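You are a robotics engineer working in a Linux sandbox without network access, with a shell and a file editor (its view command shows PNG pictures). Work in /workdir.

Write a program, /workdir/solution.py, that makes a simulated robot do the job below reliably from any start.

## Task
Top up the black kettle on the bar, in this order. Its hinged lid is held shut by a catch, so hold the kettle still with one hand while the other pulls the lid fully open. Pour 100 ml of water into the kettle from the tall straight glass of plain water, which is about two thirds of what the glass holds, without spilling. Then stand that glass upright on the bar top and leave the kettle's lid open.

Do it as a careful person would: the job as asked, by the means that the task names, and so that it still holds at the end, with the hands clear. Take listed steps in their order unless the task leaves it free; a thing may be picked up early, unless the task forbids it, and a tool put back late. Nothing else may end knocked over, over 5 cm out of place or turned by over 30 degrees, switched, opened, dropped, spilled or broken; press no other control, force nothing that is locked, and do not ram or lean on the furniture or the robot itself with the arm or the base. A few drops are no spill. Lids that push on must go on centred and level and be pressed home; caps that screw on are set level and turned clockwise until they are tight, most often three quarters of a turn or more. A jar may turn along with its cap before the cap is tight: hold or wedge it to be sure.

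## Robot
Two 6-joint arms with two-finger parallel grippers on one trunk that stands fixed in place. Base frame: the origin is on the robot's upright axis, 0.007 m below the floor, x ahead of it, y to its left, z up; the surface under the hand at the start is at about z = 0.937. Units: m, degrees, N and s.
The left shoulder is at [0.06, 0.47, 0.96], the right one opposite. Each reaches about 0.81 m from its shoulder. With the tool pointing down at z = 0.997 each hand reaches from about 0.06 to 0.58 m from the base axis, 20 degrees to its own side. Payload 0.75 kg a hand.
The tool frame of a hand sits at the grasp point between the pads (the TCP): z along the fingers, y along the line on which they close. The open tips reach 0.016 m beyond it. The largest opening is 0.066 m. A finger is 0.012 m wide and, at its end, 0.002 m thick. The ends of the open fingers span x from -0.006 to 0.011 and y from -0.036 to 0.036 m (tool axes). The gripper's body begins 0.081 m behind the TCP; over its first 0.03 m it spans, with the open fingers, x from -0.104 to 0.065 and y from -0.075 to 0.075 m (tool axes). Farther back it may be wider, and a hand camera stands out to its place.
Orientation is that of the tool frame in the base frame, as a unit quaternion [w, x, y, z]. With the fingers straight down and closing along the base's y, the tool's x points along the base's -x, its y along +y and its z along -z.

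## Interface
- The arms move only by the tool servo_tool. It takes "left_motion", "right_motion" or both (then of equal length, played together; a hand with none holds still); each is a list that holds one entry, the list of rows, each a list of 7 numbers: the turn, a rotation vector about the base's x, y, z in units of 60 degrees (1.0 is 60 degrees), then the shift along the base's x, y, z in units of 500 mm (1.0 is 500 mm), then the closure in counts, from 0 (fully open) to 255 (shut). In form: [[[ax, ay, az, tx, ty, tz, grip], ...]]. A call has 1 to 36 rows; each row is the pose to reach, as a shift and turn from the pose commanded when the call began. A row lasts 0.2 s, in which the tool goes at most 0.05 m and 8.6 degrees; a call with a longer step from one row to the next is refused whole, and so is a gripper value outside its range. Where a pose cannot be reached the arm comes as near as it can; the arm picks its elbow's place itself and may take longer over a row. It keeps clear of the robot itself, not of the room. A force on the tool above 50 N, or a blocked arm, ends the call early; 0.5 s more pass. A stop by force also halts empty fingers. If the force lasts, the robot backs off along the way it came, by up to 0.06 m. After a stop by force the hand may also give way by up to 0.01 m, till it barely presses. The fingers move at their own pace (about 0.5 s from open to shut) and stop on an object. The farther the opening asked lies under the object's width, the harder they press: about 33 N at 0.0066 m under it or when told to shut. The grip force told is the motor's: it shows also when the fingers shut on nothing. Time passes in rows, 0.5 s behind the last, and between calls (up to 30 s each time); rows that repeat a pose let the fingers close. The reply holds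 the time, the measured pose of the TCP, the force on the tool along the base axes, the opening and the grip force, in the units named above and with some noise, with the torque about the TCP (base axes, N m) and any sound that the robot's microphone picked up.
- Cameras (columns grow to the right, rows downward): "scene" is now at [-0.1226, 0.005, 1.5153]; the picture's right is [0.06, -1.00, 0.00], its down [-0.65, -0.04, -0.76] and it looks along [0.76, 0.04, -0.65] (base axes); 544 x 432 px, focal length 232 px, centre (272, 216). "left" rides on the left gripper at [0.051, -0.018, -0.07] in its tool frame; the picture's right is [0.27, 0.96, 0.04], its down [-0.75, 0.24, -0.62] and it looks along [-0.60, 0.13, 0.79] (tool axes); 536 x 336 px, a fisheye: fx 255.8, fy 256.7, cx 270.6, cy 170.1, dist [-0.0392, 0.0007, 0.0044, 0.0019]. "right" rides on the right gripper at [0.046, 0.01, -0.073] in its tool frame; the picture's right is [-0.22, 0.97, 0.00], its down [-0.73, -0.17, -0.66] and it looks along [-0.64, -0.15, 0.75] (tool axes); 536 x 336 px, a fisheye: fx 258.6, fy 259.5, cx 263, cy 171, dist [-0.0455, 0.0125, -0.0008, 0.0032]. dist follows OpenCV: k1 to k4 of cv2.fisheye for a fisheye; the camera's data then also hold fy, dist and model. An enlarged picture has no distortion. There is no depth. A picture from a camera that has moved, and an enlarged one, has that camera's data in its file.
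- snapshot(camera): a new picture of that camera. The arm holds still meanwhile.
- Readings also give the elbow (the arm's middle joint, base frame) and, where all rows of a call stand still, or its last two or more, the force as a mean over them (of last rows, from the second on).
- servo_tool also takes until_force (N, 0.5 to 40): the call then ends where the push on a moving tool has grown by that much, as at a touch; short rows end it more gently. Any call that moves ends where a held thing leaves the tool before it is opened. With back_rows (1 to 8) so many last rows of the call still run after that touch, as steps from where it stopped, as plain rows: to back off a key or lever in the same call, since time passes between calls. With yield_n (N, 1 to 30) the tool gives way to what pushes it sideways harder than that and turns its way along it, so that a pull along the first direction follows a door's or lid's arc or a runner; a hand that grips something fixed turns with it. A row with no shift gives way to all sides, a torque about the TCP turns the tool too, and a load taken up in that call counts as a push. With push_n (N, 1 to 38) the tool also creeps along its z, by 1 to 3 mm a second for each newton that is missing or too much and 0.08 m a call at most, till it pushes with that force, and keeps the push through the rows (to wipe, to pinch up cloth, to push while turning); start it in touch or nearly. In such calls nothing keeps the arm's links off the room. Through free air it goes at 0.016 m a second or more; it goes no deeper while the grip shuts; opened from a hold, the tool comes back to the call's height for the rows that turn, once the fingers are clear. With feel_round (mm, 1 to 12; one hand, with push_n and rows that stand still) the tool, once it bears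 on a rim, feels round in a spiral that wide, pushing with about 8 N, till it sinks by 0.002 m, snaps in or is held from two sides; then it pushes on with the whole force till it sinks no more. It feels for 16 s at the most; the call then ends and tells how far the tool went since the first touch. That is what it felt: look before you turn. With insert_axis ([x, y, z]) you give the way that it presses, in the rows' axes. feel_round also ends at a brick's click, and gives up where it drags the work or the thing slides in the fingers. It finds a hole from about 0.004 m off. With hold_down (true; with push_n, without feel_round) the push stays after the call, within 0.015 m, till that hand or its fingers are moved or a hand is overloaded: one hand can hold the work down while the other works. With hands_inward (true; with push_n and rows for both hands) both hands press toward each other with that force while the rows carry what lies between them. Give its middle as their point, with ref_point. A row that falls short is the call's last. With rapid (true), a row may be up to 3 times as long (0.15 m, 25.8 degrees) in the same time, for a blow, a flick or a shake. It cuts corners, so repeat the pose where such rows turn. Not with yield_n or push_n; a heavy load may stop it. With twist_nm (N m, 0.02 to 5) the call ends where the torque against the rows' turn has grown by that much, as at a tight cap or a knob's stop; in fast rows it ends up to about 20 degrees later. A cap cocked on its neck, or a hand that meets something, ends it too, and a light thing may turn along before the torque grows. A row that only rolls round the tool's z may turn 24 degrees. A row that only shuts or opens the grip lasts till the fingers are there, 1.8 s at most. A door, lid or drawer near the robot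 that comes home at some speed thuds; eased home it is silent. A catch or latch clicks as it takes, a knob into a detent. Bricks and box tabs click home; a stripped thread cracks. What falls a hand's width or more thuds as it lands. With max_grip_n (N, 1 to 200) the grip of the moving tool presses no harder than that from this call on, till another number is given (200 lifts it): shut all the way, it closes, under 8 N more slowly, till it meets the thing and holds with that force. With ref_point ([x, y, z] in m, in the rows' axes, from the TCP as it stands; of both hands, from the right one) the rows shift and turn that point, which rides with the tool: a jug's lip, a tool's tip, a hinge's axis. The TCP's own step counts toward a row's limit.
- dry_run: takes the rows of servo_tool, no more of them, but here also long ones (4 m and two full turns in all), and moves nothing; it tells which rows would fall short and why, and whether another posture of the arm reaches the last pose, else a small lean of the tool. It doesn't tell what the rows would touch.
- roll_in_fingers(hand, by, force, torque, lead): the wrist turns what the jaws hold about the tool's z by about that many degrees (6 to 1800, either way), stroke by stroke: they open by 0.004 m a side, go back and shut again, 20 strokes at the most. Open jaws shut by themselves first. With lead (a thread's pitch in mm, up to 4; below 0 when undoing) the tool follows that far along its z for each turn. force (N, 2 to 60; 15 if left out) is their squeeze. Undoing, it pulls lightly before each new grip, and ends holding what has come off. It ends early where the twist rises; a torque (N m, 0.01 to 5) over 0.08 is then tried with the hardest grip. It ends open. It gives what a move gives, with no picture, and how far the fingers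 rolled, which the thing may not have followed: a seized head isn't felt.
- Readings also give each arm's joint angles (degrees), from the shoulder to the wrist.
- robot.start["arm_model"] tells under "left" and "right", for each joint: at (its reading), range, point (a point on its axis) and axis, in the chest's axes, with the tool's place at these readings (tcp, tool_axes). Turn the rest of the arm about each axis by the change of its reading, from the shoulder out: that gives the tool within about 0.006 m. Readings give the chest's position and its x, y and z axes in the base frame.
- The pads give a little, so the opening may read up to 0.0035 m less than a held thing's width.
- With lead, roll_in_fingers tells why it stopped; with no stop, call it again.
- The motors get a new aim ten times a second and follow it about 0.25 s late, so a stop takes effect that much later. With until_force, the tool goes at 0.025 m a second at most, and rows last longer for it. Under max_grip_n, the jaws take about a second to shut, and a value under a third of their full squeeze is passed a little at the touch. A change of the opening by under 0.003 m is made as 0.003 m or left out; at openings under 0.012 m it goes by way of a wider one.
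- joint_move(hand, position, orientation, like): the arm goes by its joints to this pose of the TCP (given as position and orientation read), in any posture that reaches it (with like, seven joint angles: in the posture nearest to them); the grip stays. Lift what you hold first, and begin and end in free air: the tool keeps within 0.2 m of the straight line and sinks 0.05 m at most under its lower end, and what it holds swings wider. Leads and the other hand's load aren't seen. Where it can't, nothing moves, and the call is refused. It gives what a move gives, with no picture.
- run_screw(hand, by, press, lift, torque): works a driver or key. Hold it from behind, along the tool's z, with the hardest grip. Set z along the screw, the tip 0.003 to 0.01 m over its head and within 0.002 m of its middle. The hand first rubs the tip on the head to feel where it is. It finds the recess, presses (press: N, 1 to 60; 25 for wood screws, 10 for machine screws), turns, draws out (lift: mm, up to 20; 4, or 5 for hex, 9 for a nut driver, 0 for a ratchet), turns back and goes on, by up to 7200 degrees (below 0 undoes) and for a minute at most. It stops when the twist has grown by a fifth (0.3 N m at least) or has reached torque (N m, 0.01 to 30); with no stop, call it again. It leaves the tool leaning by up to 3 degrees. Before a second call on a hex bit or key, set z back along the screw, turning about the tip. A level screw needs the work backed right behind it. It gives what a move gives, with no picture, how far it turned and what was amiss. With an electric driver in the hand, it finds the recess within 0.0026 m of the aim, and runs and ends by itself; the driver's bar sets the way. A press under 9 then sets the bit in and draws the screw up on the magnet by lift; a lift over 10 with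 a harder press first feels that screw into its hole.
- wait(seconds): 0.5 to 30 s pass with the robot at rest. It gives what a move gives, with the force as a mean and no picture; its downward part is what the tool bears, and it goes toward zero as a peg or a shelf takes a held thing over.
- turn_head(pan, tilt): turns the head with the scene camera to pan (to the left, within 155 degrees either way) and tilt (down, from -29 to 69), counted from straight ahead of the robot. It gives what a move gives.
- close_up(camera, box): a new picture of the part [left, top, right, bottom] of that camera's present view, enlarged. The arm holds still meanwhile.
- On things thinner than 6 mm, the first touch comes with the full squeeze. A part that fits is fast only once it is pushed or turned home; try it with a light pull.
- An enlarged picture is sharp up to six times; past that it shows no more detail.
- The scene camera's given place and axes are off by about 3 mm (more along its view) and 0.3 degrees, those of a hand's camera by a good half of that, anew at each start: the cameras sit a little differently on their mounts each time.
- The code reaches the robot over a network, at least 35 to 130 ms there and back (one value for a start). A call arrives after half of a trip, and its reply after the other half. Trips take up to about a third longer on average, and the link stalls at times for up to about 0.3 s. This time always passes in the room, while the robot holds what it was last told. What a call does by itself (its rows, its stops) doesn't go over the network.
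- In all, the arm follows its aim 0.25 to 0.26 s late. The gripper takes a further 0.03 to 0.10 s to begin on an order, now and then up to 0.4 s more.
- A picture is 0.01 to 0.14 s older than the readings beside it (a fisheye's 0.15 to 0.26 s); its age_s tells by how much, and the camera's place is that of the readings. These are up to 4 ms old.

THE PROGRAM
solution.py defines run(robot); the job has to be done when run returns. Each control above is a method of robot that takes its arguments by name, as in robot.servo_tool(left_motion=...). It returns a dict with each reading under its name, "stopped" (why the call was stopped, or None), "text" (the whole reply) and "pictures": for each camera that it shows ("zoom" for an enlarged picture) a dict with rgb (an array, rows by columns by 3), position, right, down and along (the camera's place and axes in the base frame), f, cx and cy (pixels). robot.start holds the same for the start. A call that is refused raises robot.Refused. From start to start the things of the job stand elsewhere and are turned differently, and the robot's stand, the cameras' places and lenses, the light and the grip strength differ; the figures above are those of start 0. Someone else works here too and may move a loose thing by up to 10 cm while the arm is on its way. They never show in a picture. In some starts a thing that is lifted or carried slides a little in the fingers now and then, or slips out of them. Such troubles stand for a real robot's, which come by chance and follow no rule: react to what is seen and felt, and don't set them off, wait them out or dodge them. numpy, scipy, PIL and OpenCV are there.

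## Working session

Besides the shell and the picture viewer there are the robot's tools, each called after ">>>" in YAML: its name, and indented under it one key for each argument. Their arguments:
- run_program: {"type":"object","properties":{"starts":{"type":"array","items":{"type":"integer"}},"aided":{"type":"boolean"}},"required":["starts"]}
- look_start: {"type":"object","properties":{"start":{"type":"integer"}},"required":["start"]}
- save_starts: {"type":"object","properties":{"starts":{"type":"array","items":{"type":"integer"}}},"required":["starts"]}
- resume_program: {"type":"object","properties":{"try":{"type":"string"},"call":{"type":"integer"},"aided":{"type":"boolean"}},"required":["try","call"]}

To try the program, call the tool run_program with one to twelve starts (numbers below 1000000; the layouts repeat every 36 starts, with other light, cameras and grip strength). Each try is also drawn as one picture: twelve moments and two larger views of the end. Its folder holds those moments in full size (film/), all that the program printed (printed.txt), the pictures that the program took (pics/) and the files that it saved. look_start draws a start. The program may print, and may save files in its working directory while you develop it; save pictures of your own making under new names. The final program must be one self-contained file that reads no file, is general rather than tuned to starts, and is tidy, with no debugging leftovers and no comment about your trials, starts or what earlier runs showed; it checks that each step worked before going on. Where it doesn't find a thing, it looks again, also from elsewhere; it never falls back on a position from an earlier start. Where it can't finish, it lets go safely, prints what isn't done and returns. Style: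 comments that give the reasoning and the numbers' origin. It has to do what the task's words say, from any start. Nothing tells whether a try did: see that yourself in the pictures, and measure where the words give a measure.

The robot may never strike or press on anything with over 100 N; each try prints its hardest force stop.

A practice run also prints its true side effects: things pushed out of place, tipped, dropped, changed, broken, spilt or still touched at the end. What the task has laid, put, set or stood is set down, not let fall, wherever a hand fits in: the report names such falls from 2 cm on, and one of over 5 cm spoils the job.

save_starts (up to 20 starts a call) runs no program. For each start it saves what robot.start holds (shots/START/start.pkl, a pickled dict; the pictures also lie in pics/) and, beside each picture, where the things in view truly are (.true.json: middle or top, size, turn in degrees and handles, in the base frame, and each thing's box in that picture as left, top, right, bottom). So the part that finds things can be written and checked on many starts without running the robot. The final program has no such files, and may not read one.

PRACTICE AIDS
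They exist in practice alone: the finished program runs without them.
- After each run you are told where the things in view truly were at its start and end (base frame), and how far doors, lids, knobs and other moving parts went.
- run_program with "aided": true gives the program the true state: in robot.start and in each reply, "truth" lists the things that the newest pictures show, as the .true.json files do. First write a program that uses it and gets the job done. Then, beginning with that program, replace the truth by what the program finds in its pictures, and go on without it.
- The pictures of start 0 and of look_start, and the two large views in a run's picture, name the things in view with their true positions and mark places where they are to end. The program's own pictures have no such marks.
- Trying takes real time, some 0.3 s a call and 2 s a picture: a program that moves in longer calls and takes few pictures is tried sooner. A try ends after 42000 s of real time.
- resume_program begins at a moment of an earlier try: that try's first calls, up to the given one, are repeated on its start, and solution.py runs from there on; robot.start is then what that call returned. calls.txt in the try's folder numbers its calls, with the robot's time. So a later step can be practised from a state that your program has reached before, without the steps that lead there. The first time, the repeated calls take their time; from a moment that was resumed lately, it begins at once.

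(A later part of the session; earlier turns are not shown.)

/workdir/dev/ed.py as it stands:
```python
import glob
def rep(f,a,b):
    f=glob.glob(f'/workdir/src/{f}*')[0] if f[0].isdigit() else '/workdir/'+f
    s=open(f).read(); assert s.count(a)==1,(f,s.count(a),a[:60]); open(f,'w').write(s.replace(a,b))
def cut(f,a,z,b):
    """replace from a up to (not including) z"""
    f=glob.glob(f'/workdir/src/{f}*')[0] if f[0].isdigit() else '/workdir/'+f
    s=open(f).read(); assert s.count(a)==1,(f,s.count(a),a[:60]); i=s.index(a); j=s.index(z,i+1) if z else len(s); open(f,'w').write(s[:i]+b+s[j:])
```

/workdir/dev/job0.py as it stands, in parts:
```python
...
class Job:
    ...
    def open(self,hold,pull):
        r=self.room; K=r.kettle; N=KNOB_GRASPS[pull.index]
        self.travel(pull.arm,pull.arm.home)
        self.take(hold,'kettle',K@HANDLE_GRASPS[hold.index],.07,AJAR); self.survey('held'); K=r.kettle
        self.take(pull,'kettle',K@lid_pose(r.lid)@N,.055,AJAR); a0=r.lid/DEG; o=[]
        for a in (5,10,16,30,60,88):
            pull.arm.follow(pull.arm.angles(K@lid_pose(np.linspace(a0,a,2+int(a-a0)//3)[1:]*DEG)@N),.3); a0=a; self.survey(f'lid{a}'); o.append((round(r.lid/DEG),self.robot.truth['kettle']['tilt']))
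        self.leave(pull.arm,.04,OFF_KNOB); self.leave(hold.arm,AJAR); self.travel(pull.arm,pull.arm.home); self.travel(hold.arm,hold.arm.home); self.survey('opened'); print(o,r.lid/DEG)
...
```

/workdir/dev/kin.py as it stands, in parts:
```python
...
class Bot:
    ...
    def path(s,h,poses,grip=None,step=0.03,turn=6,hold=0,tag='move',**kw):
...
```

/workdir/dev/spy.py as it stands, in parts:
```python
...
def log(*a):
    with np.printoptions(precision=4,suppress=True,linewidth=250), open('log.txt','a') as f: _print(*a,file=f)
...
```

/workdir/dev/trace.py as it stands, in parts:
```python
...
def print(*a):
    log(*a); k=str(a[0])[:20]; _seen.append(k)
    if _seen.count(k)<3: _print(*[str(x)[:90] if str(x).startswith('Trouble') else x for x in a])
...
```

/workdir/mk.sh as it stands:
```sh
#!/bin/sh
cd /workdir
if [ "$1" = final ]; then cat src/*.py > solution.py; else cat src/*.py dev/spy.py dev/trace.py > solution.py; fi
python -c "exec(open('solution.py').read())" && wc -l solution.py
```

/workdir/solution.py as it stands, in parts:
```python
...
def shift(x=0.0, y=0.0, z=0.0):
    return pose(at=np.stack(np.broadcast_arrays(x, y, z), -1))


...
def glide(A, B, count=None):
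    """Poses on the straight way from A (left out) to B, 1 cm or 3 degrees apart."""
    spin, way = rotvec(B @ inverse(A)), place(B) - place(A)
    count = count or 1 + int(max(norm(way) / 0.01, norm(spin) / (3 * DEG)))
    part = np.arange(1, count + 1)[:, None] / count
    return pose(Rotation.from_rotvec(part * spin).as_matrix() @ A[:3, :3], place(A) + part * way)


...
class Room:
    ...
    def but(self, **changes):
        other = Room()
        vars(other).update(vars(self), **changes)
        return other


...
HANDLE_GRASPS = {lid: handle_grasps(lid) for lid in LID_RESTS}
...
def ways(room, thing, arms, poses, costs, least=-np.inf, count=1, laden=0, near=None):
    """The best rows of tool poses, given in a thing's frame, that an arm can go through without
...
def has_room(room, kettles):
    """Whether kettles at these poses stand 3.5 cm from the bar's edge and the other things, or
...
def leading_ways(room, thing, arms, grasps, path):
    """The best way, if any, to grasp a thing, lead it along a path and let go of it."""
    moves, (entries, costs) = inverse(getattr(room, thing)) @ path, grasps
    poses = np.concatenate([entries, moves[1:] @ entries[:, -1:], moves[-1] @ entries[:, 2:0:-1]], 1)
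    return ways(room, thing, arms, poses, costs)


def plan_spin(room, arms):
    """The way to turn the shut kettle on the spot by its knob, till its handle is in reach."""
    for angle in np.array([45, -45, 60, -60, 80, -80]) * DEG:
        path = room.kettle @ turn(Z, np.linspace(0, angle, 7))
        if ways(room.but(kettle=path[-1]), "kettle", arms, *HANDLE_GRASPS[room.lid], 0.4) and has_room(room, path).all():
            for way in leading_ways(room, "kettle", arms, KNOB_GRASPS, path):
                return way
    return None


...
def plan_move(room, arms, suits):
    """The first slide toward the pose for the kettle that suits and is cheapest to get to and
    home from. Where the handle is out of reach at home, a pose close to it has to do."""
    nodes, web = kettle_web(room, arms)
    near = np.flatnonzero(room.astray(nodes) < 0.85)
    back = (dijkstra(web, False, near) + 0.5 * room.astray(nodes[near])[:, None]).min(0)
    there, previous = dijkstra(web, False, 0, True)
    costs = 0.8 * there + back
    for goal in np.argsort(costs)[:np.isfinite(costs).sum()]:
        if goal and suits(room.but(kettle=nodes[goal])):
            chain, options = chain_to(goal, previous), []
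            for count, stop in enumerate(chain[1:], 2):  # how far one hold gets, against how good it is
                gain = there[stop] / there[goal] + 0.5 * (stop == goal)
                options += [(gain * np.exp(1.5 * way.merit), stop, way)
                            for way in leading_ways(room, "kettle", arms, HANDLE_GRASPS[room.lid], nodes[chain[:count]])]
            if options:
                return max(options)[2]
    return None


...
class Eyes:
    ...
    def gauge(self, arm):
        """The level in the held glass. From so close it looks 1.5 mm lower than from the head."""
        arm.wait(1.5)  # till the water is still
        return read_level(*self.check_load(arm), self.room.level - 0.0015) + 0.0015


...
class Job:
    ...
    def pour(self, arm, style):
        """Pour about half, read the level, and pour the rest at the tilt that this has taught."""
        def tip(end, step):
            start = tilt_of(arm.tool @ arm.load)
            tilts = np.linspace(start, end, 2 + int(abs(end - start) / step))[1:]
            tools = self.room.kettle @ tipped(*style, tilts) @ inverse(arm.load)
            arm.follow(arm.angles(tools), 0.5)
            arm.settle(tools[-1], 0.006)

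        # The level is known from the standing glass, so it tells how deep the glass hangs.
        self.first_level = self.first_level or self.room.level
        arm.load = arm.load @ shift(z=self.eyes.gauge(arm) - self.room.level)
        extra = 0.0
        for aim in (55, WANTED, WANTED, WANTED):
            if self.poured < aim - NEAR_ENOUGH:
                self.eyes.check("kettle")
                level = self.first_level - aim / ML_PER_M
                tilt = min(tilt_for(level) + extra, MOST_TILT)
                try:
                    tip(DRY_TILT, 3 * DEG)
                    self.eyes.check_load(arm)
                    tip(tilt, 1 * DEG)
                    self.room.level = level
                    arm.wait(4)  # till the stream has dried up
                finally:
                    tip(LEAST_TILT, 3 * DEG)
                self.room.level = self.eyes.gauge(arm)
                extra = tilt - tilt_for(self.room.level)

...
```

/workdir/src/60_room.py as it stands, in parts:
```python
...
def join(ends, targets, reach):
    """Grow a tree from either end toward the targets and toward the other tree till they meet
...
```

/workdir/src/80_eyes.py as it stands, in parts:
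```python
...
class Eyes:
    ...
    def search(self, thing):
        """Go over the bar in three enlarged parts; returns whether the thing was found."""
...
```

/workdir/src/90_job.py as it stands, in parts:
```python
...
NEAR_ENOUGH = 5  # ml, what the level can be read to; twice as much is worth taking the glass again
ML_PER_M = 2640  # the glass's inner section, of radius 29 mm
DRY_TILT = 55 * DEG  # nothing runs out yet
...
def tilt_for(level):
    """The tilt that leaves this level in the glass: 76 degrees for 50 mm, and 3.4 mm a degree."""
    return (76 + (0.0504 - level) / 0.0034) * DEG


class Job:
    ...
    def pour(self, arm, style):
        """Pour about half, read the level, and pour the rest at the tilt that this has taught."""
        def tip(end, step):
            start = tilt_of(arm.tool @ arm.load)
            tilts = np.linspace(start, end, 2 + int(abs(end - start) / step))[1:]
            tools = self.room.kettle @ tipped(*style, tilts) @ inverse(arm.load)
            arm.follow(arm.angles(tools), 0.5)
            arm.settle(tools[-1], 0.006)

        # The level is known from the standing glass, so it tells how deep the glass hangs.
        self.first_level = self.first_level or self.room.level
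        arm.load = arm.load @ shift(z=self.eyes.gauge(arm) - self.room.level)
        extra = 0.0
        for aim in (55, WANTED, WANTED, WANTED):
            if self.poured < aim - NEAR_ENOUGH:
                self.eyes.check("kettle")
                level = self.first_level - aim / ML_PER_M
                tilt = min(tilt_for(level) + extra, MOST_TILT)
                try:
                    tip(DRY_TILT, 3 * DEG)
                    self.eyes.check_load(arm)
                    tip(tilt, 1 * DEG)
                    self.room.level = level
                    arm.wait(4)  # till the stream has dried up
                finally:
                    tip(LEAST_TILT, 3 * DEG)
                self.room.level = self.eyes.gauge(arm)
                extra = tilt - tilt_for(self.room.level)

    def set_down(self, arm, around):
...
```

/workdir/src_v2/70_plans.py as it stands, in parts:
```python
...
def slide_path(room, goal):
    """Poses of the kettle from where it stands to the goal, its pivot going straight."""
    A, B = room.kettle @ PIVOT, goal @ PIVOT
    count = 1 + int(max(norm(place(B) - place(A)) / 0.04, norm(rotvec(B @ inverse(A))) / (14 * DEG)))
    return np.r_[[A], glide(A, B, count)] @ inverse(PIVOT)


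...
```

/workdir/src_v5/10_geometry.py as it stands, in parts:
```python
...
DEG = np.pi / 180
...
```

```bash
cd /workdir; for r in runs/04[0-2]_* runs/05[3-5]_*; do echo -n "${r#runs/} "; grep -h "TIPPED\|^.*LEVEL" $r/log.txt | sed 's/.*TIPPED \([0-9.]*\).*/T\1/; s/.*LEVEL \([0-9.]*\) expected \([0-9.]*\)/\1(\2)/' | tr '\n' ' '; tail -1 $r/log.txt | sed 's/.*scene//'; done; cat src/65_find.py
```

```text
040_start114 68.6(71.3) T74.9 56.3(50.5) T81.8 34.4(33.4)  [72.8 33.2]
040_start124 73.7(71.6) T74.8 55.4(50.8) T81.3 34.1(33.7)  [73.1 35.3]
040_start127 71.0(71.6) T75.6 47.0(50.8) T79.4 35.6(33.7)  [73.1 38.9]
040_start2 68.9(71.0) T74.8 56.0(50.2) T81.5 32.9(33.1)  [72.5 33.5]
041_start134 68.3(71.9) T75.1 57.2(51.1) T82.1 32.6(34.0)  [73.4 35.9]
041_start135 70.7(71.9) T75.5 55.7(51.1) T81.7 35.6(34.0)  [73.4 35.6]
041_start136 69.5(71.9) T75.3 57.8(51.1) T82.2 32.9(34.0)  [73.4 32.9]
041_start137 69.2(70.4) T75.1 51.8(49.6) T81.3 33.2(32.5)  [72.2 32.3]
041_start139 69.8(71.9) T75.2 54.2(51.1) T81.2 33.5(34.0)  [73.4 34.4]
041_start140 70.7(71.9) T75.0 55.7(51.1) T81.8 33.8(34.0)  [73.4 32.0]
041_start142 70.7(71.3) T75.5 53.0(50.5) T81.1 32.0(33.4)  [72.8 35.3]
042_start140 68.9(71.3) T75.1 54.8(50.5) T80.7 35.9(33.4) T81.7 31.1(33.4)  [72.8 34.1]
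042_start149 70.7(70.7) T75.2 51.5(49.9) T80.9 33.5(32.8)  [72.2 35.0]
042_start153 70.7(71.0) T75.3 52.7(50.2) T81.1 35.0(33.1)  [72.5 34.4]
042_start159 71.9(71.9) T75.0 56.0(51.1) T81.5 33.5(34.0)  [73.4 34.4]
042_start162 70.1(71.9) T75.1 56.0(51.1) T82.0 30.8(34.0)  [73.4 31.4]
042_start166 69.8(70.7) T76.0 48.5(49.9) T80.5 33.5(32.8)  [72.2 34.1]
042_start168 70.7(70.4) T75.3 52.4(49.9) T81.0 35.0(32.8) T81.5 32.3(32.8)  [72.2 32.0]
053_start147 71.6(71.9) T75.2 56.6(51.1) T83.0 30.8(34.0)  [73.4 29.9]
053_start151 69.5(70.7) T75.3 54.8(49.9) T81.7 32.3(32.8)  [72.2 33.2]
053_start163 69.2(71.3) T75.6 52.1(50.5) T80.9 35.6(33.4) T81.6 31.4(33.4)  [72.8 33.5]
053_start170 70.1(71.9) T75.2 52.4(51.1) T80.9 35.0(34.0)  [73.4 34.7]
054_start147 71.3(71.9) T74.9 57.2(50.8) T81.9 34.1(33.7)  [73.7 33.5]
054_start163  [72.2 72.2]
054_start170  [73.4 73.4]
054_start26  [73.4 73.4]
055_start147 70.7(72.2) T75.0 56.0(51.4) T82.6 29.9(34.3)  [73.4 32.3]
055_start163 69.8(71.9) T75.2 54.2(51.1) T81.2 35.6(34.0)  [72.5 34.7]
055_start170 70.4(72.2) T75.2 53.3(51.4) T81.1 35.0(34.3)  [73.4 34.4]
055_start30 72.5(71.6) T75.4 53.3(50.8) T81.1 31.4(33.7)  [72.8 35.0]
# ---------------------------------------------------------------- finding things in pictures

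def bar_shape(_eye):
    """Those edges of the 45 mm thick slab that stand out from what lies behind them."""
    x, y = BAR_HALF
    edges = (((-x, -y, -0.045), (-x, y, -0.045), -X - Z), ((-x, y, 0), (0.15, y, 0), Y),
             ((-x, -y, 0), (0, -y, 0), -Y), ((x, -0.2, 0), (x, 0.4, 0), X))
    return np.concatenate([outline_rows(np.linspace(a, b, int(100 * norm(np.subtract(b, a)))), out, STEP)
                           for a, b, out in edges])


def fit_bar(view):
    """The bar's Fit. Its height is the task's rough figure till the kettle's foot tells better."""
    x, y, angle = grid(np.arange(0.5, 0.95, 0.015), np.arange(-0.7, 0.7, 0.025), np.arange(-16, 17, 2) * DEG)
    poses = shift(x, y, 0.93) @ turn(Z, angle)
    marks = np.concatenate([view.match(bar_shape(None)[::4], part, 3.0) for part in np.array_split(poses, 8)])
    return fit(view, bar_shape, poses[np.argmax(marks)], freedoms([0.015, 0.02, 0], [0, 0, 1.5]), 300)


def likely_places(view, bar, shape, count):
    """The poses on the bar at which a round thing's outline fits best."""
    x, y = np.meshgrid(np.arange(-0.35, 0.24, 0.007), np.arange(-0.5, 0.56, 0.007), indexing="ij")
    spots = carry(bar, np.stack([x, y, 0 * x], -1))
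    poses = pose(at=spots) @ turn(Z, bearing(spots - view.eye))
    marks = np.zeros(x.shape)
    for i, j in zip(*grid(range(0, x.shape[0], 12), range(0, x.shape[1], 12))):
        patch = np.s_[i:i + 12, j:j + 12]  # small enough for one outline to do for all of it
        middle = poses[patch][tuple(np.array(x[patch].shape) // 2)]
        if view.shows(carry(middle, 0.07 * Z)):
            scale = round(0.007 * view.picture["f"] / norm(place(middle) - view.eye) + 0.5) / 2
            outline = view.visible(shape, middle, 3 * scale)
            if len(outline) >= 20:
                marks[patch] = view.match(outline, poses[patch], scale)
    peaks = (marks == ndimage.maximum_filter(marks, 9)) & (marks > 0)
    return poses[peaks][np.argsort(-marks[peaks])[:count]]


def along_sight(view, T, spread):
    """The row for fit() that moves a thing at pose T along the line of sight."""
    return [np.r_[spread * unit(carry(inverse(T), view.eye) - 0.1 * Z), 0, 0, 0]]


def fit_kettle(view, guess, depth):
    """The kettle's best Fit near a place, however it is turned, and the lid's angle.
    `depth` is the doubt along the line of sight."""
    def near(shape, T, aside, angle, tries):
        freedom = np.r_[freedoms([aside, aside, 0], [0, 0, angle]), along_sight(view, T, depth)]
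        return fit(view, shape, T, freedom, tries)

    poses = near(round_kettle_shape, guess, 0.015, 0, 600).pose @ turn(Z, np.arange(0, 360, 8) * DEG)
    fits = []
    for shape in map(kettle_shape, LID_RESTS):
        support = np.array([judged(view, shape, T, 2.0).support for T in poses])
        peaks = np.flatnonzero(support == ndimage.maximum_filter1d(support, 3, mode="wrap"))
        fits += [near(shape, poses[i], 0.003, 5, 200) for i in peaks[np.argsort(-support[peaks])[:3]]]
    best = strongest(fits).pose
    lid = max(LID_RESTS, key=lambda lid: judged(view, lid_shape(lid), best, 1.4, 5).mark)
    return near(kettle_shape(lid), best, 0.003, 3, 1200), lid


def fit_in_depth(view, shape, found):
    """Glints run just inside the kettle's edges and can hold an outline that is too small. So
    try it nearer and farther too, and change over for an eighth more support."""
    nearer = unit(view.eye - carry(found.pose, HINGE))
    rival = strongest(fit(view, shape, pose(at=step * nearer) @ found.pose, freedoms(0.003, 2, HINGE))
                      for step in (-0.016, -0.008, 0, 0.008, 0.016))
    return rival if rival.support > 1.12 * found.support else found


def read_level(view, T, expected):
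    """The water's height on the axis of a glass at pose T. Things behind the glass draw edges
    too, so a height 1 cm from the expected one has to fit better by 0.04."""
    return max(np.arange(GLASS_FLOOR + 0.005, 0.1, 0.0003),
               key=lambda level: judged(view, level_shape(level, T[2, :3]), T, 1.4, 8).mark
               - 0.04 * ((level - expected) / 0.01) ** 2)


def fit_glass(view, guess, level):
    """The standing glass's best Fit near a place, and its water level, near the given one."""
    freedom = freedoms([0.008, 0.008, 0.001], 0)
    spot = fit(view, glass_shape(None), guess, freedom, 400).pose
    level = read_level(view, spot, level)
    found = fit(view, glass_shape(level), spot, freedom / 3, 200)
    # Through plain water the colours' tones differ by about 0.1, through the drink by 0.9.
    tones = view.sample(view.pixels(carry(found.pose, np.outer(np.linspace(0.02, 0.14, 25), Z))), 3)
    return found if np.percentile(np.ptp(tones, axis=1), 70) < 0.5 else Fit(guess, 0.0, 0.0), level


def fit_held_glass(view, guess, most, widened):
    """The best Fit of the glass in the hand, which may have slid down by `most` at the most.

    It often swings by a degree or two. A slide along its axis shows only at the faint rim, and
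    a millimetre is worth 3 ml, so a slide has to fit clearly better than none, unless the
    fingers have felt it too: the glass is wider at the top. Held at the rim, it dangles.
    """
    fits = []
    for drop, slide, roll, swing, handicap in (
            (0, 0, 0.3, 2.5, 0), (0, 0.004, 0.4, 3, 0.04), (0.01, 0.01, 0.6, 5, 0.06),
            (0.035, 0.01, 0.6, 5, 0.06), (0.06, 0.01, 0.6, 5, 0.1),
            (most - 0.008, 0.005, 1.2, 10, 0.12), (most - 0.008, 0.005, 3.5, 4, 0.12)):
        pinch = (GLASS_HEIGHT - most + drop) * Z
        freedom = freedoms([0.0015 * min(swing, 5), 0.001, slide], [roll, swing, 0], pinch)
        found = fit(view, held_glass_shape, guess @ shift(z=-drop), freedom, 2500 if drop else 900)
        if not slide or carry(inverse(guess), place(found.pose))[2] > -most:
            fits.append((found, abs(handicap - 0.07 * widened)))
    return max(fits, key=lambda pair: pair[0].mark - pair[1])[0]
```

```bash
cd /workdir; cat > dev/a24.py <<'E'
import glob,re,sys,numpy as np
R=[]
for pat in sys.argv[1:]:
  for f in sorted(glob.glob(f'runs/{pat}/log.txt')):
    s=open(f).read(); ev=re.findall(r'TIPPED ([\d.]+)|LEVEL ([\d.]+) expected ([\d.]+)',s); m=re.search(r'scene \[([\d.]+) ([\d.]+)\]',s)
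    k=''.join('T' if e[0] else 'L' for e in ev)
    if k.startswith('LTLTL') and m:
        L0,e0=float(ev[0][1]),float(ev[0][2]); T1=float(ev[1][0]); L1=float(ev[2][1])+1.5; e1=float(ev[2][2])+1.5; T2=float(ev[3][0]); L2=float(ev[4][1])+1.5; e2=float(ev[4][2])+1.5
        R.append((T1,L1,e1,T2,L2,e2,float(m[2]) if len(k)==5 else L2-.8,L0-e0,float(m[1])))
R=np.array(R); T1,L1,e1,T2,L2,e2,S,d0,F=R.T; tf=lambda L:76+(50.4-L)/3.4
c1=tf(e1); x=(L1-e1)/3.4; c2=tf(e2)+x
print(len(R),'first',F.mean(),F.std(),'L1-e1',(L1-e1).mean(),(L1-e1).std(),'hand-scene',(L2-S).mean(),(L2-S).std(),'T1-c1',(T1-c1).mean(),(T1-c1).std(),'T2-c2',(T2-c2).mean(),(T2-c2).std(),np.corrcoef(T1-c1,T2-c2)[0,1])
for nm,y in(('hand',L2),('scene',S),('mean',(S+L2)/2)):
  print(nm,'err now',(y-e2).mean().round(2),(y-e2).std().round(2))
  for n2,A in(('cmd',np.c_[c2*0+1,c2-81,x]),('meas',np.c_[c2*0+1,T2-81,T1-tf(L1)]),('meas+d0',np.c_[c2*0+1,T2-81,T1-tf(L1),d0])):
    b=np.linalg.lstsq(A,y,rcond=None)[0]; print('  ',n2,b.round(2),(y-A@b).std().round(2))
E
python dev/a24.py '03[7-9]_*' '04[0-2]_*' '05[3-5]_*'
```

```text
43 first 72.84883720930233 0.46173187277509725 L1-e1 3.2674418604651163 2.118656982479819 hand-scene 0.3906976744186045 1.7387263386433949 T1-c1 -0.29151846785225743 0.2746272698092731 T2-c2 -0.15403556771545632 0.41181210556565806 0.5709111314550377
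hand err now -0.04 1.71
   cmd [35.09 -1.15  0.42] 1.59
   meas [34.52 -2.7   1.99] 1.35
   meas+d0 [34.49 -2.68  1.9  -0.08] 1.34
scene err now -0.43 1.88
   cmd [35.94  0.04 -1.51] 1.49
   meas [34.78 -2.85  1.1 ] 1.14
   meas+d0 [34.83 -2.88  1.21  0.1 ] 1.13
mean err now -0.23 1.57
   cmd [35.52 -0.56 -0.55] 1.3
   meas [34.65 -2.77  1.55] 0.94
   meas+d0 [ 3.466e+01 -2.780e+00  1.560e+00  1.000e-02] 0.94
```

```bash
cd /workdir && python - <<'E'
exec(open('dev/ed.py').read())
rep('90','''ML_PER_M = 2640  # the glass's inner section, of radius 29 mm''','''ML_PER_M = 2600  # the glass's inner section, of radius 28.8 mm''')
rep('90','''    """The tilt that leaves this level in the glass: 76 degrees for 50 mm, and 3.4 mm a degree."""
    return (76 + (0.0504 - level) / 0.0034) * DEG''','''    """The tilt that leaves this level in the glass: 76.8 degrees for 50 mm, and 3.4 mm a degree."""
    return (76.8 + (0.05 - level) / 0.0034) * DEG''')
rep('90','''                extra = tilt - tilt_for(self.room.level)
''','''                extra += 0.6 * (tilt_for(level) - tilt_for(self.room.level))  # part of a miss is noise
''')
E
cat src/10_geometry.py src/20_vision.py src/30_kettle.py
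```

```text
from collections import namedtuple
from contextlib import suppress
from itertools import cycle, islice

import cv2
import numpy as np
from scipy import ndimage
from scipy.sparse import csr_matrix
from scipy.sparse.csgraph import dijkstra
from scipy.spatial import KDTree
from scipy.spatial.transform import Rotation

DEG = np.pi / 180
X, Y, Z = np.eye(3)


class Trouble(Exception):
    """A step did not work; the message says what was seen or felt."""


# ---------------------------------------------------------------- geometry
# A pose is a 4 x 4 matrix. All helpers take stacks of them as well.

def norm(v):
    return np.linalg.norm(v, axis=-1)


def unit(v):
    return v / np.maximum(norm(v), 1e-12)[..., None]


def wrap(angle):
    return (angle + np.pi) % (2 * np.pi) - np.pi


def bearing(v):
    return np.arctan2(v[..., 1], v[..., 0])


def pose(axes=np.eye(3), at=np.zeros(3)):
    axes, at = np.asarray(axes), np.asarray(at)
    out = np.zeros(np.broadcast_shapes(axes.shape[:-2], at.shape[:-1]) + (4, 4))
    out[..., :3, :3], out[..., :3, 3], out[..., 3, 3] = axes, at, 1
    return out


def shift(x=0.0, y=0.0, z=0.0):
    return pose(at=np.stack(np.broadcast_arrays(x, y, z), -1))


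def turn(axis, angle):
    angle = np.asarray(angle, float)[..., None, None]
    k = np.cross(np.eye(3), axis)
    return pose(np.eye(3) + np.sin(angle) * k + (1 - np.cos(angle)) * k @ k)


def twist(step):
    """The pose of six numbers: a shift and a rotation vector."""
    return pose(Rotation.from_rotvec(step[..., 3:]).as_matrix(), step[..., :3])


def rotvec(T):
    return Rotation.from_matrix(T[..., :3, :3]).as_rotvec()


def inverse(T):
    back = np.swapaxes(T[..., :3, :3], -1, -2)
    return pose(back, -(back @ T[..., :3, 3:])[..., 0])


def place(T):
    return T[..., :3, 3]


def carry(T, points):
    """Points of T's frame in the frame that T is given in."""
    points = np.asarray(points, float)
    if points.ndim == 1:
        return T[..., :3, :3] @ points + place(T)
    return points @ np.swapaxes(T[..., :3, :3], -1, -2) + place(T)[..., None, :]


def tilt_of(T):
    return np.arctan2(norm(T[..., :2, 2]), T[..., 2, 2])


def standing(T, height):
    """The upright pose at this height that is nearest to T."""
    return shift(*place(T)[:2], height) @ turn(Z, bearing(T[:3, 0]))


def glide(A, B, count=None):
    """Poses on the straight way from A (left out) to B, 1 cm or 3 degrees apart."""
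    spin, way = rotvec(B @ inverse(A)), place(B) - place(A)
    count = count or 1 + int(max(norm(way) / 0.01, norm(spin) / (3 * DEG)))
    part = np.arange(1, count + 1)[:, None] / count
    return pose(Rotation.from_rotvec(part * spin).as_matrix() @ A[:3, :3], place(A) + part * way)


def grid(*ranges):
    return [g.ravel() for g in np.meshgrid(*ranges, indexing="ij")]


def to_segment(points, a, b):
    a, way = np.asarray(a), np.subtract(b, a)
    part = np.clip((points - a) @ way / (way @ way), 0, 1)
    return norm(points - a - part[..., None] * way)


def to_corner(a, b):
    """Signed distance to a solid from the signed distances to two faces at right angles."""
    return np.hypot(np.maximum(a, 0), np.maximum(b, 0)) + np.minimum(np.maximum(a, b), 0)


# ---------------------------------------------------------------- the arms' build
# Lengths and ranges as robot.start["arm_model"] gives them. The wrist's axes meet in a
# point, so the joint angles of a pose follow in closed form. The left arm counts its
# first, fourth and sixth joint the other way round.
SHOULDER = {"left": np.array([0.06, 0.47, 0.96]), "right": np.array([0.06, -0.47, 0.96])}
SENSE = {"left": np.array([-1, 1, 1, -1, 1, -1]), "right": np.ones(6)}
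UPPER_ARM, FOREARM, HAND, CRANK = 0.3059, 0.3000, 0.1998, 11.28 * DEG
LOWEST = np.array([-175, -104, 2, -175, -105, -175]) * DEG
HIGHEST = np.array([175, 70, 178, 175, 126, 175]) * DEG


def arm_frames(side, q):
    """Poses of the elbow and the tool at joint angles q."""
    q = np.moveaxis(np.asarray(q), -1, 0)
    elbow = shift(*SHOULDER[side]) @ turn(Z, q[0]) @ turn(Y, q[1] + CRANK) @ shift(z=UPPER_ARM)
    wrist = elbow @ turn(Y, q[2] - CRANK) @ shift(z=FOREARM)
    return elbow, wrist @ turn(Z, q[3]) @ turn(Y, q[4]) @ turn(Z, q[5]) @ shift(z=HAND)


def tool_pose(side, q):
    return arm_frames(side, q)[1]


def joint_angles(shoulder, T, bend):
    """Joint angles of tool pose T, elbow up, the wrist bent to side +1 or -1; NaN out of reach."""
    x, y, z = np.moveaxis(place(T) - HAND * T[..., :3, 2] - shoulder, -1, 0)
    cos = (x * x + y * y + z * z - UPPER_ARM ** 2 - FOREARM ** 2) / (2 * UPPER_ARM * FOREARM)
    waist, fold = np.arctan2(y, x), np.arccos(np.where(np.abs(cos) < 1, cos, np.nan))
    lean = np.arctan2(np.hypot(x, y), z) - np.arctan2(FOREARM * np.sin(fold), UPPER_ARM + FOREARM * cos)
    # The tool's axes in the forearm's frame give the wrist's three angles.
    x, y, z = np.moveaxis(T[..., :3, :3], (-2, -1), (0, 1))
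    x, y = np.cos(waist) * x + np.sin(waist) * y, np.cos(waist) * y - np.sin(waist) * x
    cos, sin = np.cos(lean + fold), np.sin(lean + fold)
    x, z = cos * x - sin * z, cos * z + sin * x
    return np.stack([waist, lean - CRANK, fold + CRANK, np.arctan2(bend * y[2], bend * x[2]),
                     bend * np.arccos(np.clip(z[2], -1, 1)), np.arctan2(bend * z[1], -bend * z[0])], -1)


def leeway(q):
    """The angle left to the nearest joint end, straight wrist or straight elbow.

    At a straight wrist a small turn of the tool swings two joints far round. Near a straight
    elbow the joints' friction reads as a force of 22 N / sin(fold), and 50 N stop the arm.
    """
    ends = np.minimum(q - LOWEST, HIGHEST - q).min(-1)
    straight = np.minimum(q[..., 2] - CRANK - 28 * DEG, np.abs(q[..., 4]) - 8 * DEG)
    return np.nan_to_num(np.minimum(ends, straight), nan=-1.0)


def moments(q):
    """The moments (N m) on the shoulder of the arm's own weight and of a full glass in the
    hand. The masses are estimates: upper arm 0.8, forearm 0.74, hand 0.71 and glass 0.42 kg."""
    lean, slope = q[..., 1] + CRANK, q[..., 1] + q[..., 2]
    outward = np.sin(slope) * np.cos(q[..., 4]) + np.cos(slope) * np.sin(q[..., 4]) * np.cos(q[..., 3])
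    spans = np.stack([UPPER_ARM * np.sin(lean), FOREARM * np.sin(slope), HAND * outward], -1)
    return spans @ [20.0, 11.5, 3.6], spans @ [4.1, 4.1, 3.7]


def burden(q):
    """How hard it is to carry the glass at these joint angles; 1 is as much as is asked of an arm.

    The shoulder's motor stalls when it has to lift about 11.6 N m. The glass also adds to the
    friction, which then reads as 35 N where the elbow is folded by 45 degrees.
    """
    fold = np.minimum(q[..., 2] - CRANK, 90 * DEG)
    return np.maximum(sum(moments(q)) / 11.0, np.sqrt(np.sin(45 * DEG) / np.sin(fold)))


def hand_balls(gap):
    """Balls (x, y, z, radius) that cover the hand, in the tool frame, measured off pictures."""
    finger = [(0.002, 0.002, 0.012, 0.005), (0.002, 0.005, -0.002, 0.007),
              (-0.006, 0.010, -0.018, 0.008), (0.009, 0.010, -0.018, 0.008),
              (-0.011, 0.015, -0.036, 0.011), (0.013, 0.015, -0.036, 0.011),
              (-0.015, 0.017, -0.054, 0.012), (0.019, 0.017, -0.054, 0.012),
              (0.0, 0.018, -0.074, 0.018)]
    fingers = [(x, s * (gap / 2 + y), z, r) for x, y, z, r in finger for s in (1, -1)]
    rail = [(x, y, -0.091, 0.015) for x in (-0.01, 0.01) for y in np.linspace(-0.063, 0.063, 6)]
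    camera = [(0.055, 0.012, -0.079, 0.016), (0.055, -0.012, -0.079, 0.016)]
    bracket = [(-0.055, 0, -0.125, 0.024), (-0.088, 0, -0.115, 0.031)]
    wrist = [(-0.01, 0, -0.12, 0.034), (0, 0, -0.16, 0.03), (0, 0, -0.2, 0.036)]
    return np.array(fingers + rail + camera + bracket + wrist)


def arm_balls(side, q, gap):
    """Centres and radii of the balls that cover hand and forearm; the fingertips come first."""
    elbow, tool = arm_frames(side, q)
    hand = hand_balls(gap)
    centres = carry(tool, hand[:, :3])
    part = np.linspace(0, 0.84, 6)[:, None]
    forearm = place(elbow)[..., None, :] * (1 - part) + centres[..., -1:, :] * part
    return np.concatenate([centres, forearm], -2), np.r_[hand[:, 3], np.full(6, 0.04)]


# ---------------------------------------------------------------- fitting outlines to pictures
# A black kettle on black stone and a clear glass give no colours to go by, but their shapes
# are known. An outline is an array of rows (point, outward normal, kind), and a thing is
# found by moving its outline till it lies on the picture's edges.
STEP, PALE, GLINT, LINE = range(4)  # any edge, paler inside, a bright line, any thin line
Fit = namedtuple("Fit", "pose mark support")


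def outline_rows(points, normals, kind):
    points, normals = np.broadcast_arrays(points, normals)
    return np.c_[points, normals, np.full(len(points), kind)]


def curve_outline(points, eye, kind):
    return outline_rows(points, unit(np.cross(np.gradient(points, axis=0), eye - points)), kind)


def ring_outline(points, eye, kind, near, outward=1):
    """The part of a ring round z whose cosine to the eye lies in `near`; outward 1 is up."""
    rows = curve_outline(points, eye, kind)
    rows[:, 3:6] *= outward * np.copysign(1, rows[:, 5:6])
    cosine = unit(points[:, :2]) @ unit(eye[:2])
    return rows[(cosine >= near[0]) & (cosine <= near[1])]


def moved(T, outline):
    return np.c_[carry(T, outline[:, :3]), outline[:, 3:6] @ T[:3, :3].T, outline[:, 6]]


def rounded(corners, count):
    """Evenly spaced points on a polygon whose corners are cut three times (Chaikin)."""
    p = np.array(corners, float)
    for _ in range(3):
        cuts = np.stack([0.75 * p[:-1] + 0.25 * p[1:], 0.25 * p[:-1] + 0.75 * p[1:]], 1)
        p = np.r_[p[:1], cuts.reshape(-1, p.shape[1]), p[-1:]]
    run = np.r_[0, np.cumsum(norm(np.diff(p, axis=0)))]
    at = np.linspace(0, run[-1], count)
    return np.stack([np.interp(at, run, column) for column in p.T], -1)


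def circle(count):
    angle = np.linspace(-np.pi, np.pi, count + 1)
    return np.stack([np.cos(angle), np.sin(angle), 0 * angle], -1)


def lathe(profile, count):
    """A grid of points on the surface made by turning rows (radius, height) round z."""
    return profile[:, None, :1] * circle(count) + profile[:, None, 1:] * Z


def with_normals(points):
    normals = np.cross(np.gradient(points, axis=1, edge_order=2), np.gradient(points, axis=0))
    return np.concatenate([points, unit(normals)], -1)


def silhouette(surface, eye):
    """Where a surface grid turns away from the eye, as an outline."""
    facing = np.sum(surface[..., 3:] * (eye - surface[..., :3]), -1)
    found = []
    for s, f in ((surface, facing), (np.swapaxes(surface, 0, 1), facing.T)):
        cross = f[:-1] * f[1:] < 0
        part = (f[:-1][cross] / (f[:-1][cross] - f[1:][cross]))[:, None]
        found.append(s[:-1][cross] * (1 - part) + s[1:][cross] * part)
    found = np.concatenate(found)
    return outline_rows(found[:, :3], unit(found[:, 3:]), STEP)


def in_sight(points, eye, distance, depth):
    """Whether each point's ray to the eye stays less than depth deep in a solid."""
    steps = np.r_[0.004:0.03:0.004, 0.03:0.4:0.012][:, None, None]
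    steps = np.minimum(steps, norm(eye - points)[:, None])
    return distance(points + steps * unit(eye - points)).min(0) > -depth


class View:
    """One picture with its camera. `unhidden` tells which points nothing else covers."""

    def __init__(self, picture, unhidden=None):
        self.picture, self.unhidden = picture, unhidden
        axes = np.stack([picture[k] for k in ("right", "down", "along")], 1)
        self.camera = pose(axes, picture["position"])
        self.eye = place(self.camera)
        self.size = np.array(picture["rgb"].shape[1::-1])
        # On a log scale an edge is as strong in dim light as in bright; 25 tames the grain.
        self.tone = np.log(picture["rgb"].astype(np.float32) + 25)
        self.blurs = {}

    def pixels(self, points):
        p, pic = (points - self.eye) @ self.camera[:3, :3], self.picture
        if pic.get("model") == "fisheye":
            off = np.arctan2(norm(p[..., :2]), p[..., 2])
            off = off * np.polyval([*pic["dist"][::-1], 1], np.minimum(off, 1.3) ** 2)
            flat = unit(p[..., :2]) * off[..., None]
        else:
            flat = p[..., :2] / np.maximum(p[..., 2:], 1e-3)
        return flat * [pic["f"], pic.get("fy", pic["f"])] + [pic["cx"] - 0.5, pic["cy"] - 0.5]

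    def shows(self, points):
        at = self.pixels(points)
        inside = np.all((at > 3) & (at < self.size - 4), -1)
        if self.picture.get("model") == "fisheye":  # its corners are black
            inside &= norm(at - self.size / 2) < 0.47 * self.size[0]
        return inside

    def project(self, outline, T):
        """The pixels of an outline at pose T, and its unit normals in the picture."""
        at = self.pixels(carry(T, outline[:, :3]))
        return at, unit(self.pixels(carry(T, outline[:, :3] + 1e-4 * outline[:, 3:6])) - at)

    def visible(self, shape, T, spacing):
        """The part of a shape's outline that this picture shows, a point every few pixels."""
        outline = shape(carry(inverse(T), self.eye))
        outline = outline[self.shows(carry(T, outline[:, :3]))]
        cell = np.floor(self.pixels(carry(T, outline[:, :3])) / spacing) @ [4, 4096] + outline[:, 6]
        outline = outline[np.sort(np.unique(cell, return_index=True)[1])]
        if self.unhidden and len(outline):
            outline = outline[self.unhidden(carry(T, outline[:, :3]), self.eye)]
        return outline

    def sample(self, at, blur):
        if blur not in self.blurs:
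            self.blurs[blur] = cv2.GaussianBlur(self.tone, (0, 0), blur)
        flat = np.ascontiguousarray(at.reshape(-1, at.shape[-2], 2), np.float32)
        tones = cv2.remap(self.blurs[blur], flat, None, cv2.INTER_LINEAR, None, cv2.BORDER_REPLICATE)
        return tones.reshape(at.shape[:-1] + (3,))

    def evidence(self, at, normal, kind, scale):
        """How well (0 to 1) the picture shows each point's kind of edge, at `scale` pixels."""
        tangent = normal[..., ::-1] * [1, -1]

        def strip(offset):  # a mean along the edge keeps it and evens out the stone's specks
            middle = at + offset * scale * normal
            return sum(self.sample(middle + k * scale * tangent, 0.7 * scale) for k in (-2, 0, 2)) / 3

        inner, middle, outer = strip(-1.4), strip(0), strip(1.4)
        step = norm(inner - outer) / np.sqrt(3)
        ridge = (middle - (inner + outer) / 2).mean(-1)
        # Where the tone also changes along the outline, the edge belongs to something else.
        clutter = norm(self.sample(at + 1.4 * scale * tangent, 0.7 * scale)
                       - self.sample(at - 1.4 * scale * tangent, 0.7 * scale)) / np.sqrt(3)
        strength = np.choose(kind.astype(int), [step, (inner - outer).mean(-1), 1.5 * ridge,
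                                                np.maximum(2.5 * np.abs(ridge), step)])
        strength = np.maximum(strength, 0) ** 2
        return strength / (strength + 0.06 ** 2 + (1.5 * clutter) ** 2), np.sqrt(strength)

    def match(self, outline, T, scale):
        """The mean evidence for an outline at each of the poses T."""
        at, normal = self.project(outline, T)
        inside = np.all((at > 0) & (at < self.size - 1), -1)
        return (self.evidence(at, normal, outline[:, 6], scale)[0] * inside).mean(-1)


def refine(view, shape, guess, freedom, state, scales):
    """Pull an outline onto the edges near it; returns the new state.

    The pose is guess @ twist(state @ freedom): each row of `freedom` is a motion of one
    standard deviation, so what the picture cannot tell stays near the guess. Each point
    weighs all edges along its normal, with a window that narrows from pass to pass.
    """
    def posed(s):
        return guess @ twist(s @ freedom)

    for scale in scales:
        outline = view.visible(shape, posed(state), 2 + 1.5 * scale)
        if len(outline) < 12:
            break
        at, normal = view.project(outline, posed(state))
        nudged = view.project(outline, posed(state + 0.01 * np.eye(len(state))))[0]
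        slope = np.sum((nudged - at) * normal, -1).T / 0.01
        offsets = np.arange(-5, 5.1, 0.5)[:, None] * scale
        likely, strength = view.evidence(at + offsets[..., None] * normal, normal, outline[:, 6], scale)
        crest = strength / np.maximum(ndimage.maximum_filter1d(strength, 7, axis=0), 1e-6)
        likely = likely * crest ** 6
        change = np.zeros(len(state))
        for window in np.array([2.5, 2, 1.5, 1.2, 1, 0.8, 0.8, 0.8]) * scale:
            weight = likely * np.exp(-0.5 * ((offsets - slope @ change) / window) ** 2)
            weight /= (weight.sum(0) + 0.25) * (2.5 * window) ** 2
            change = np.linalg.solve((slope.T * weight.sum(0)) @ slope + np.eye(len(state)),
                                     slope.T @ (weight * offsets).sum(0) - state)
        state = state + change
    return state


def judged(view, shape, T, scale=1.0, fewest=30):
    """A pose with its mean evidence, and the sum beyond the 0.25 that bare stone gives."""
    outline = view.visible(shape, T, 3.5)
    mark = float(view.match(outline, T, scale)) if len(outline) >= fewest else 0.0
    return Fit(T, mark, (mark - 0.25) * len(outline))


def strongest(fits):
    return max(fits, key=lambda found: found.support)


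def polish(view, shape, guess, freedom, state=0.0):
    state = refine(view, shape, guess, freedom, state + np.zeros(len(freedom)), (3, 2, 1.4, 1))
    return judged(view, shape, guess @ twist(state @ freedom))


def fit(view, shape, guess, freedom, tries=900):
    """The best Fit near the guess: random poses, bred from coarse to fine, then polished."""
    rng, outline = np.random.default_rng(0), view.visible(shape, guess, 9)
    if len(outline) < 12:
        return Fit(guess, 0.0, 0.0)
    states = 1.25 * rng.normal(size=(tries, len(freedom)))
    for scale, spread in ((4, 0.4), (2.5, 0.2), (1.8, 0)):
        marks = view.match(outline, guess @ twist(states @ freedom), scale)
        best = states[np.argsort(-marks)[:tries // 20]]
        states = np.r_[best, rng.normal(np.repeat(best, 11, axis=0), spread)]
    return strongest(polish(view, shape, guess, freedom, state) for state in (0.0, *best[[0, 3, 9]]))


def freedoms(shifts, turns, about=np.zeros(3)):
    """Rows for fit(): shifts (m) along and turns (degrees) round the shape's axes at a point."""
    spins = np.diag(np.broadcast_to(turns, 3)) * DEG
    rows = np.r_[np.c_[np.diag(np.broadcast_to(shifts, 3)), np.zeros((3, 3))],
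                 np.c_[np.cross(about, spins), spins]]
    return rows[rows.any(1)]


# ---------------------------------------------------------------- the kettle
# Its frame: the origin under the middle of its foot, x toward the handle, z up. The sizes (m)
# were fitted to enlarged pictures from all sides; the curves are given by their corners.
BODY = [(0.0743, 0), (0.0773, 0), (0.0773, 0.003), (0.0786, 0.0065), (0.0786, 0.0225),
        (0.0692, 0.11), (0.061, 0.18), (0.0586, 0.192)]
LID = [(0.0571, 0.1963), (0.0591, 0.1963), (0.0591, 0.2014), (0.0551, 0.2039),
       (0.03, 0.2055), (0.001, 0.2091)]
KNOB_SIDE = [(0.0055, 0.208), (0.0055, 0.2185), (0.0055, 0.2195), (0.0118, 0.2195),
             (0.0118, 0.2267), (0.001, 0.2267)]
HANDLE = [(0.061, 0, 0.1777), (0.0928, 0, 0.1806), (0.1048, 0, 0.1806), (0.1223, 0, 0.1629),
          (0.1223, 0, 0.1509), (0.127, 0, 0.0778), (0.127, 0, 0.0658), (0.1162, 0, 0.047),
          (0.078, 0, 0.0372)]
HANDLE_RADIUS = 0.0111
RIM_RADIUS, RIM_HEIGHT = 0.0589, 0.1964
LID_FRONT = -0.0425  # the lid is cut off straight here, which leaves the spout open
HINGE = np.array([0.061, 0, 0.199])
KNOB = np.array([-0.0126, 0, 0.223])
FULLY_OPEN = 82 * DEG
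LID_RESTS = 0.0, FULLY_OPEN  # left alone, the lid is either down or at its stop


def lid_pose(angle):
    return shift(*HINGE) @ turn(Y, angle) @ shift(*-HINGE)


def to_body(p):
    wall = norm(p[..., :2]) - np.interp(p[..., 2], [0.015, 0.11, 0.19], [0.0786, 0.0692, 0.059])
    spout = to_segment(p, (-0.045, 0, 0.16), (-0.066, 0, 0.186)) - 0.011
    return np.minimum(to_corner(wall, p[..., 2] - RIM_HEIGHT), spout)


def to_handle(p):
    bars = (HANDLE[0], HANDLE[2]), HANDLE[2:4], (HANDLE[3], HANDLE[6]), HANDLE[7:9]
    return np.min([to_segment(p, a, b) for a, b in bars], 0) - HANDLE_RADIUS


def to_lid(p):
    off = norm(p[..., :2])
    return to_corner(np.maximum(off - RIM_RADIUS, LID_FRONT - p[..., 0]),
                     np.maximum(RIM_HEIGHT - p[..., 2], p[..., 2] - 0.209 + 0.1 * off))


def to_knob(p):
    return to_corner(norm((p - KNOB)[..., :2]) - 0.011, np.abs(p[..., 2] - KNOB[2]) - 0.003)


def to_switch(p):
    """The on-off tab sticks out at the foot, 60 degrees round from the handle: a wide berth."""
    return to_segment(p, (0.04, -0.07, 0.022), (0.056, -0.098, 0.022)) - 0.025


def to_kettle(p, lid=0.0):
    on_lid = carry(lid_pose(-lid), p)
    return np.min([to_body(p), to_handle(p), to_lid(on_lid), to_knob(on_lid)], 0)


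def kettle_parts():
    around = circle(160)
    spout = around * 0.0207 * np.exp(-(wrap(bearing(around) - np.pi) / 0.293) ** 2)[:, None]
    body = lathe(rounded(BODY, 110), 160)
    body += spout * np.maximum(0, (body[..., 2:] - 0.151) / 0.043) ** 2
    core, section = rounded(HANDLE, 110), circle(20)
    across = np.cross(unit(np.gradient(core, axis=0)), Y)[:, None]
    handle = core[:, None] + HANDLE_RADIUS * (section[:, :1] * Y + section[:, 1:2] * across)
    lid, knob = lathe(rounded(LID, 44), 160), lathe(rounded(KNOB_SIDE, 30), 40) + KNOB[0] * X
    rim = around * RIM_RADIUS + spout + RIM_HEIGHT * Z
    return [with_normals(surface) for surface in (body, handle, lid, knob)], rim


KETTLE_SURFACES, KETTLE_RIM = kettle_parts()


def kettle_bands(eye):
    """The near halves of the steel rim and of the edge between the body and its darker foot."""
    return np.r_[ring_outline(KETTLE_RIM, eye, GLINT, (0, 1)),
                 ring_outline(circle(160) * 0.0786 + 0.0175 * Z, eye, PALE, (0.25, 1), -1)]


def kettle_shape(lid):
    """The function that gives the kettle's outline from an eye, with the lid at this angle."""
    def shape(eye):
        lid_eye = carry(lid_pose(-lid), eye)
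        body, handle = (silhouette(surface, eye) for surface in KETTLE_SURFACES[:2])
        dome, knob = (silhouette(surface, lid_eye) for surface in KETTLE_SURFACES[2:])
        front = np.linspace([LID_FRONT, -0.036, 0.2018], [LID_FRONT, 0.036, 0.2018], 40)
        top = np.r_[dome[dome[:, 0] > LID_FRONT], knob, curve_outline(front, lid_eye, STEP)]
        far_rim = ring_outline(KETTLE_RIM, eye, GLINT, (-1, 0))
        rows = np.r_[moved(lid_pose(lid), top), body, handle, kettle_bands(eye),
                     far_rim[(far_rim[:, 0] < LID_FRONT) | (lid > 0.3)]]
        return rows[in_sight(rows[:, :3], eye, lambda p: to_kettle(p, lid), 0.0015)]
    return shape


def lid_shape(lid):
    """Like kettle_shape(), but only what tells an open lid from a shut one."""
    def shape(eye):
        rows = kettle_shape(lid)(eye)
        beyond_near_rim = (rows[:, :2] @ unit(eye[:2]) < 0.02) | (rows[:, 2] > 0.212)
        return rows[beyond_near_rim & (rows[:, 2] > 0.196) & (rows[:, 0] > LID_FRONT - 0.001)]
    return shape


def round_kettle_shape(eye):
    """What shows of the kettle however it is turned."""
    aside = turn(Z, bearing(eye))  # this puts the spout out of sight
    eye = carry(inverse(aside), eye)
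    body = silhouette(KETTLE_SURFACES[0][::2, ::2], eye)
    return moved(aside, np.r_[body[body[:, 2] < 0.16], kettle_bands(eye)])
```

```bash
cd /workdir && python - <<'E'
exec(open('dev/ed.py').read())
rep('90','''        arm.load = arm.load @ shift(z=self.eyes.gauge(arm) - self.room.level)
''','''        seeming_level = self.eyes.gauge(arm)
        arm.load = arm.load @ shift(z=seeming_level - self.room.level)
''')
rep('10','''from collections import namedtuple
''','''"""Top up the kettle: open its lid with both hands, pour in 100 ml, and stand the glass on the bar.

The steps, of which a fresh look at the bar tells which one is due:
1. If the two hands cannot both work at the kettle where it stands, slide it by its handle.
2. Hold the handle with one hand, and swing the lid to its stop with the other, by the knob.
3. Take the glass and pour in stages, reading its water level between them. Stand it on the bar.
4. If the kettle was slid, slide it back to where and how it stood.

Bar, kettle and glass are found by fitting their known outlines to the pictures. The arms'
readings are some degrees off, so a hand's camera corrects them before each grasp.
Units are metres, radians and newtons, unless another one is named.
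"""
from collections import namedtuple
''')
rep('10','''def glide(A, B, count=None):''','''def glide(A, B):''')
rep('10','''    count = count or 1 + int(''','''    count = 1 + int(''')
rep('70','''        if ways(room.but(kettle=path[-1]), "kettle", arms, *HANDLE_GRASPS[room.lid], 0.4) and has_room(room, path).all():
''','''        holds = ways(room.but(kettle=path[-1]), "kettle", arms, *HANDLE_GRASPS[room.lid], 0.4)
        if holds and has_room(room, path).all():
''')
rep('70','''                options += [(gain * np.exp(1.5 * way.merit), stop, way)
                            for way in leading_ways(room, "kettle", arms, HANDLE_GRASPS[room.lid], nodes[chain[:count]])]
''','''                found = leading_ways(room, "kettle", arms, HANDLE_GRASPS[room.lid], nodes[chain[:count]])
                options += [(gain * np.exp(1.5 * way.merit), stop, way) for way in found]
''')
E
./mk.sh final; awk 'length>108{print FILENAME":"FNR": "length" "$0}' src/*.py; python - <<'E'
import ast,re,collections
s=open('/workdir/solution.py').read(); t=ast.parse(s)
names=set()
for n in ast.walk(t):
    if isinstance(n,(ast.FunctionDef,ast.ClassDef)): names.add(n.name)
    elif isinstance(n,ast.Name) and isinstance(n.ctx,ast.Store): names.add(n.id)
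    elif isinstance(n,ast.alias): names.add(n.asname or n.name)
    elif isinstance(n,ast.Attribute) and isinstance(n.ctx,ast.Store): names.add(n.attr)
used={n.id for n in ast.walk(t) if isinstance(n,ast.Name) and isinstance(n.ctx,ast.Load)}|{n.attr for n in ast.walk(t) if isinstance(n,ast.Attribute) and isinstance(n.ctx,ast.Load)}
print('unused',names-used)
for f in ast.walk(t):
    if isinstance(f,ast.FunctionDef):
        st={n.id for n in ast.walk(f) if isinstance(n,ast.Name) and isinstance(n.ctx,ast.Store)}|{a.arg for a in f.args.args}
        ld={n.id for n in ast.walk(f) if isinstance(n,ast.Name) and isinstance(n.ctx,ast.Load)}
        if st-ld-{'_','self','_eye'}: print(f.name,st-ld)
print([ (m.start(),s[m.end():m.end()+90].split('\n')[0][-30:]) for m in re.finditer(r'[^\n]\n\n(?=# -----)|\n\n\n\n',s)])
print(len(s))
E
```

```text
1875 solution.py
src/65_find.py:14: 109     x, y, angle = grid(np.arange(0.5, 0.95, 0.015), np.arange(-0.7, 0.7, 0.025), np.arange(-16, 17, 2) * DEG)
src/65_find.py:16: 110     marks = np.concatenate([view.match(bar_shape(None)[::4], part, 3.0) for part in np.array_split(poses, 8)])
src/80_eyes.py:46: 109         reply = self.robot.close_up(camera="scene", box=np.r_[middle - half, middle + half].round().tolist())
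src/80_eyes.py:91: 111         return [found.pose for found in sorted(fits, key=lambda found: -found.support)[:2] if found.mark > 0.3]
src/80_eyes.py:121: 110             found = fit(self.close_up(thing, T), self.shape(thing), T, freedoms([0.004, 0.004, 0], [0, 0, 3]))
src/80_eyes.py:148: 117         in_tool, middle = inverse(arm.tool) @ found.pose, shift(z=0.06) if thing == "glass" else shift(0.03, 0, 0.17)
unused {'__init__', '_'}
[]
92167
```

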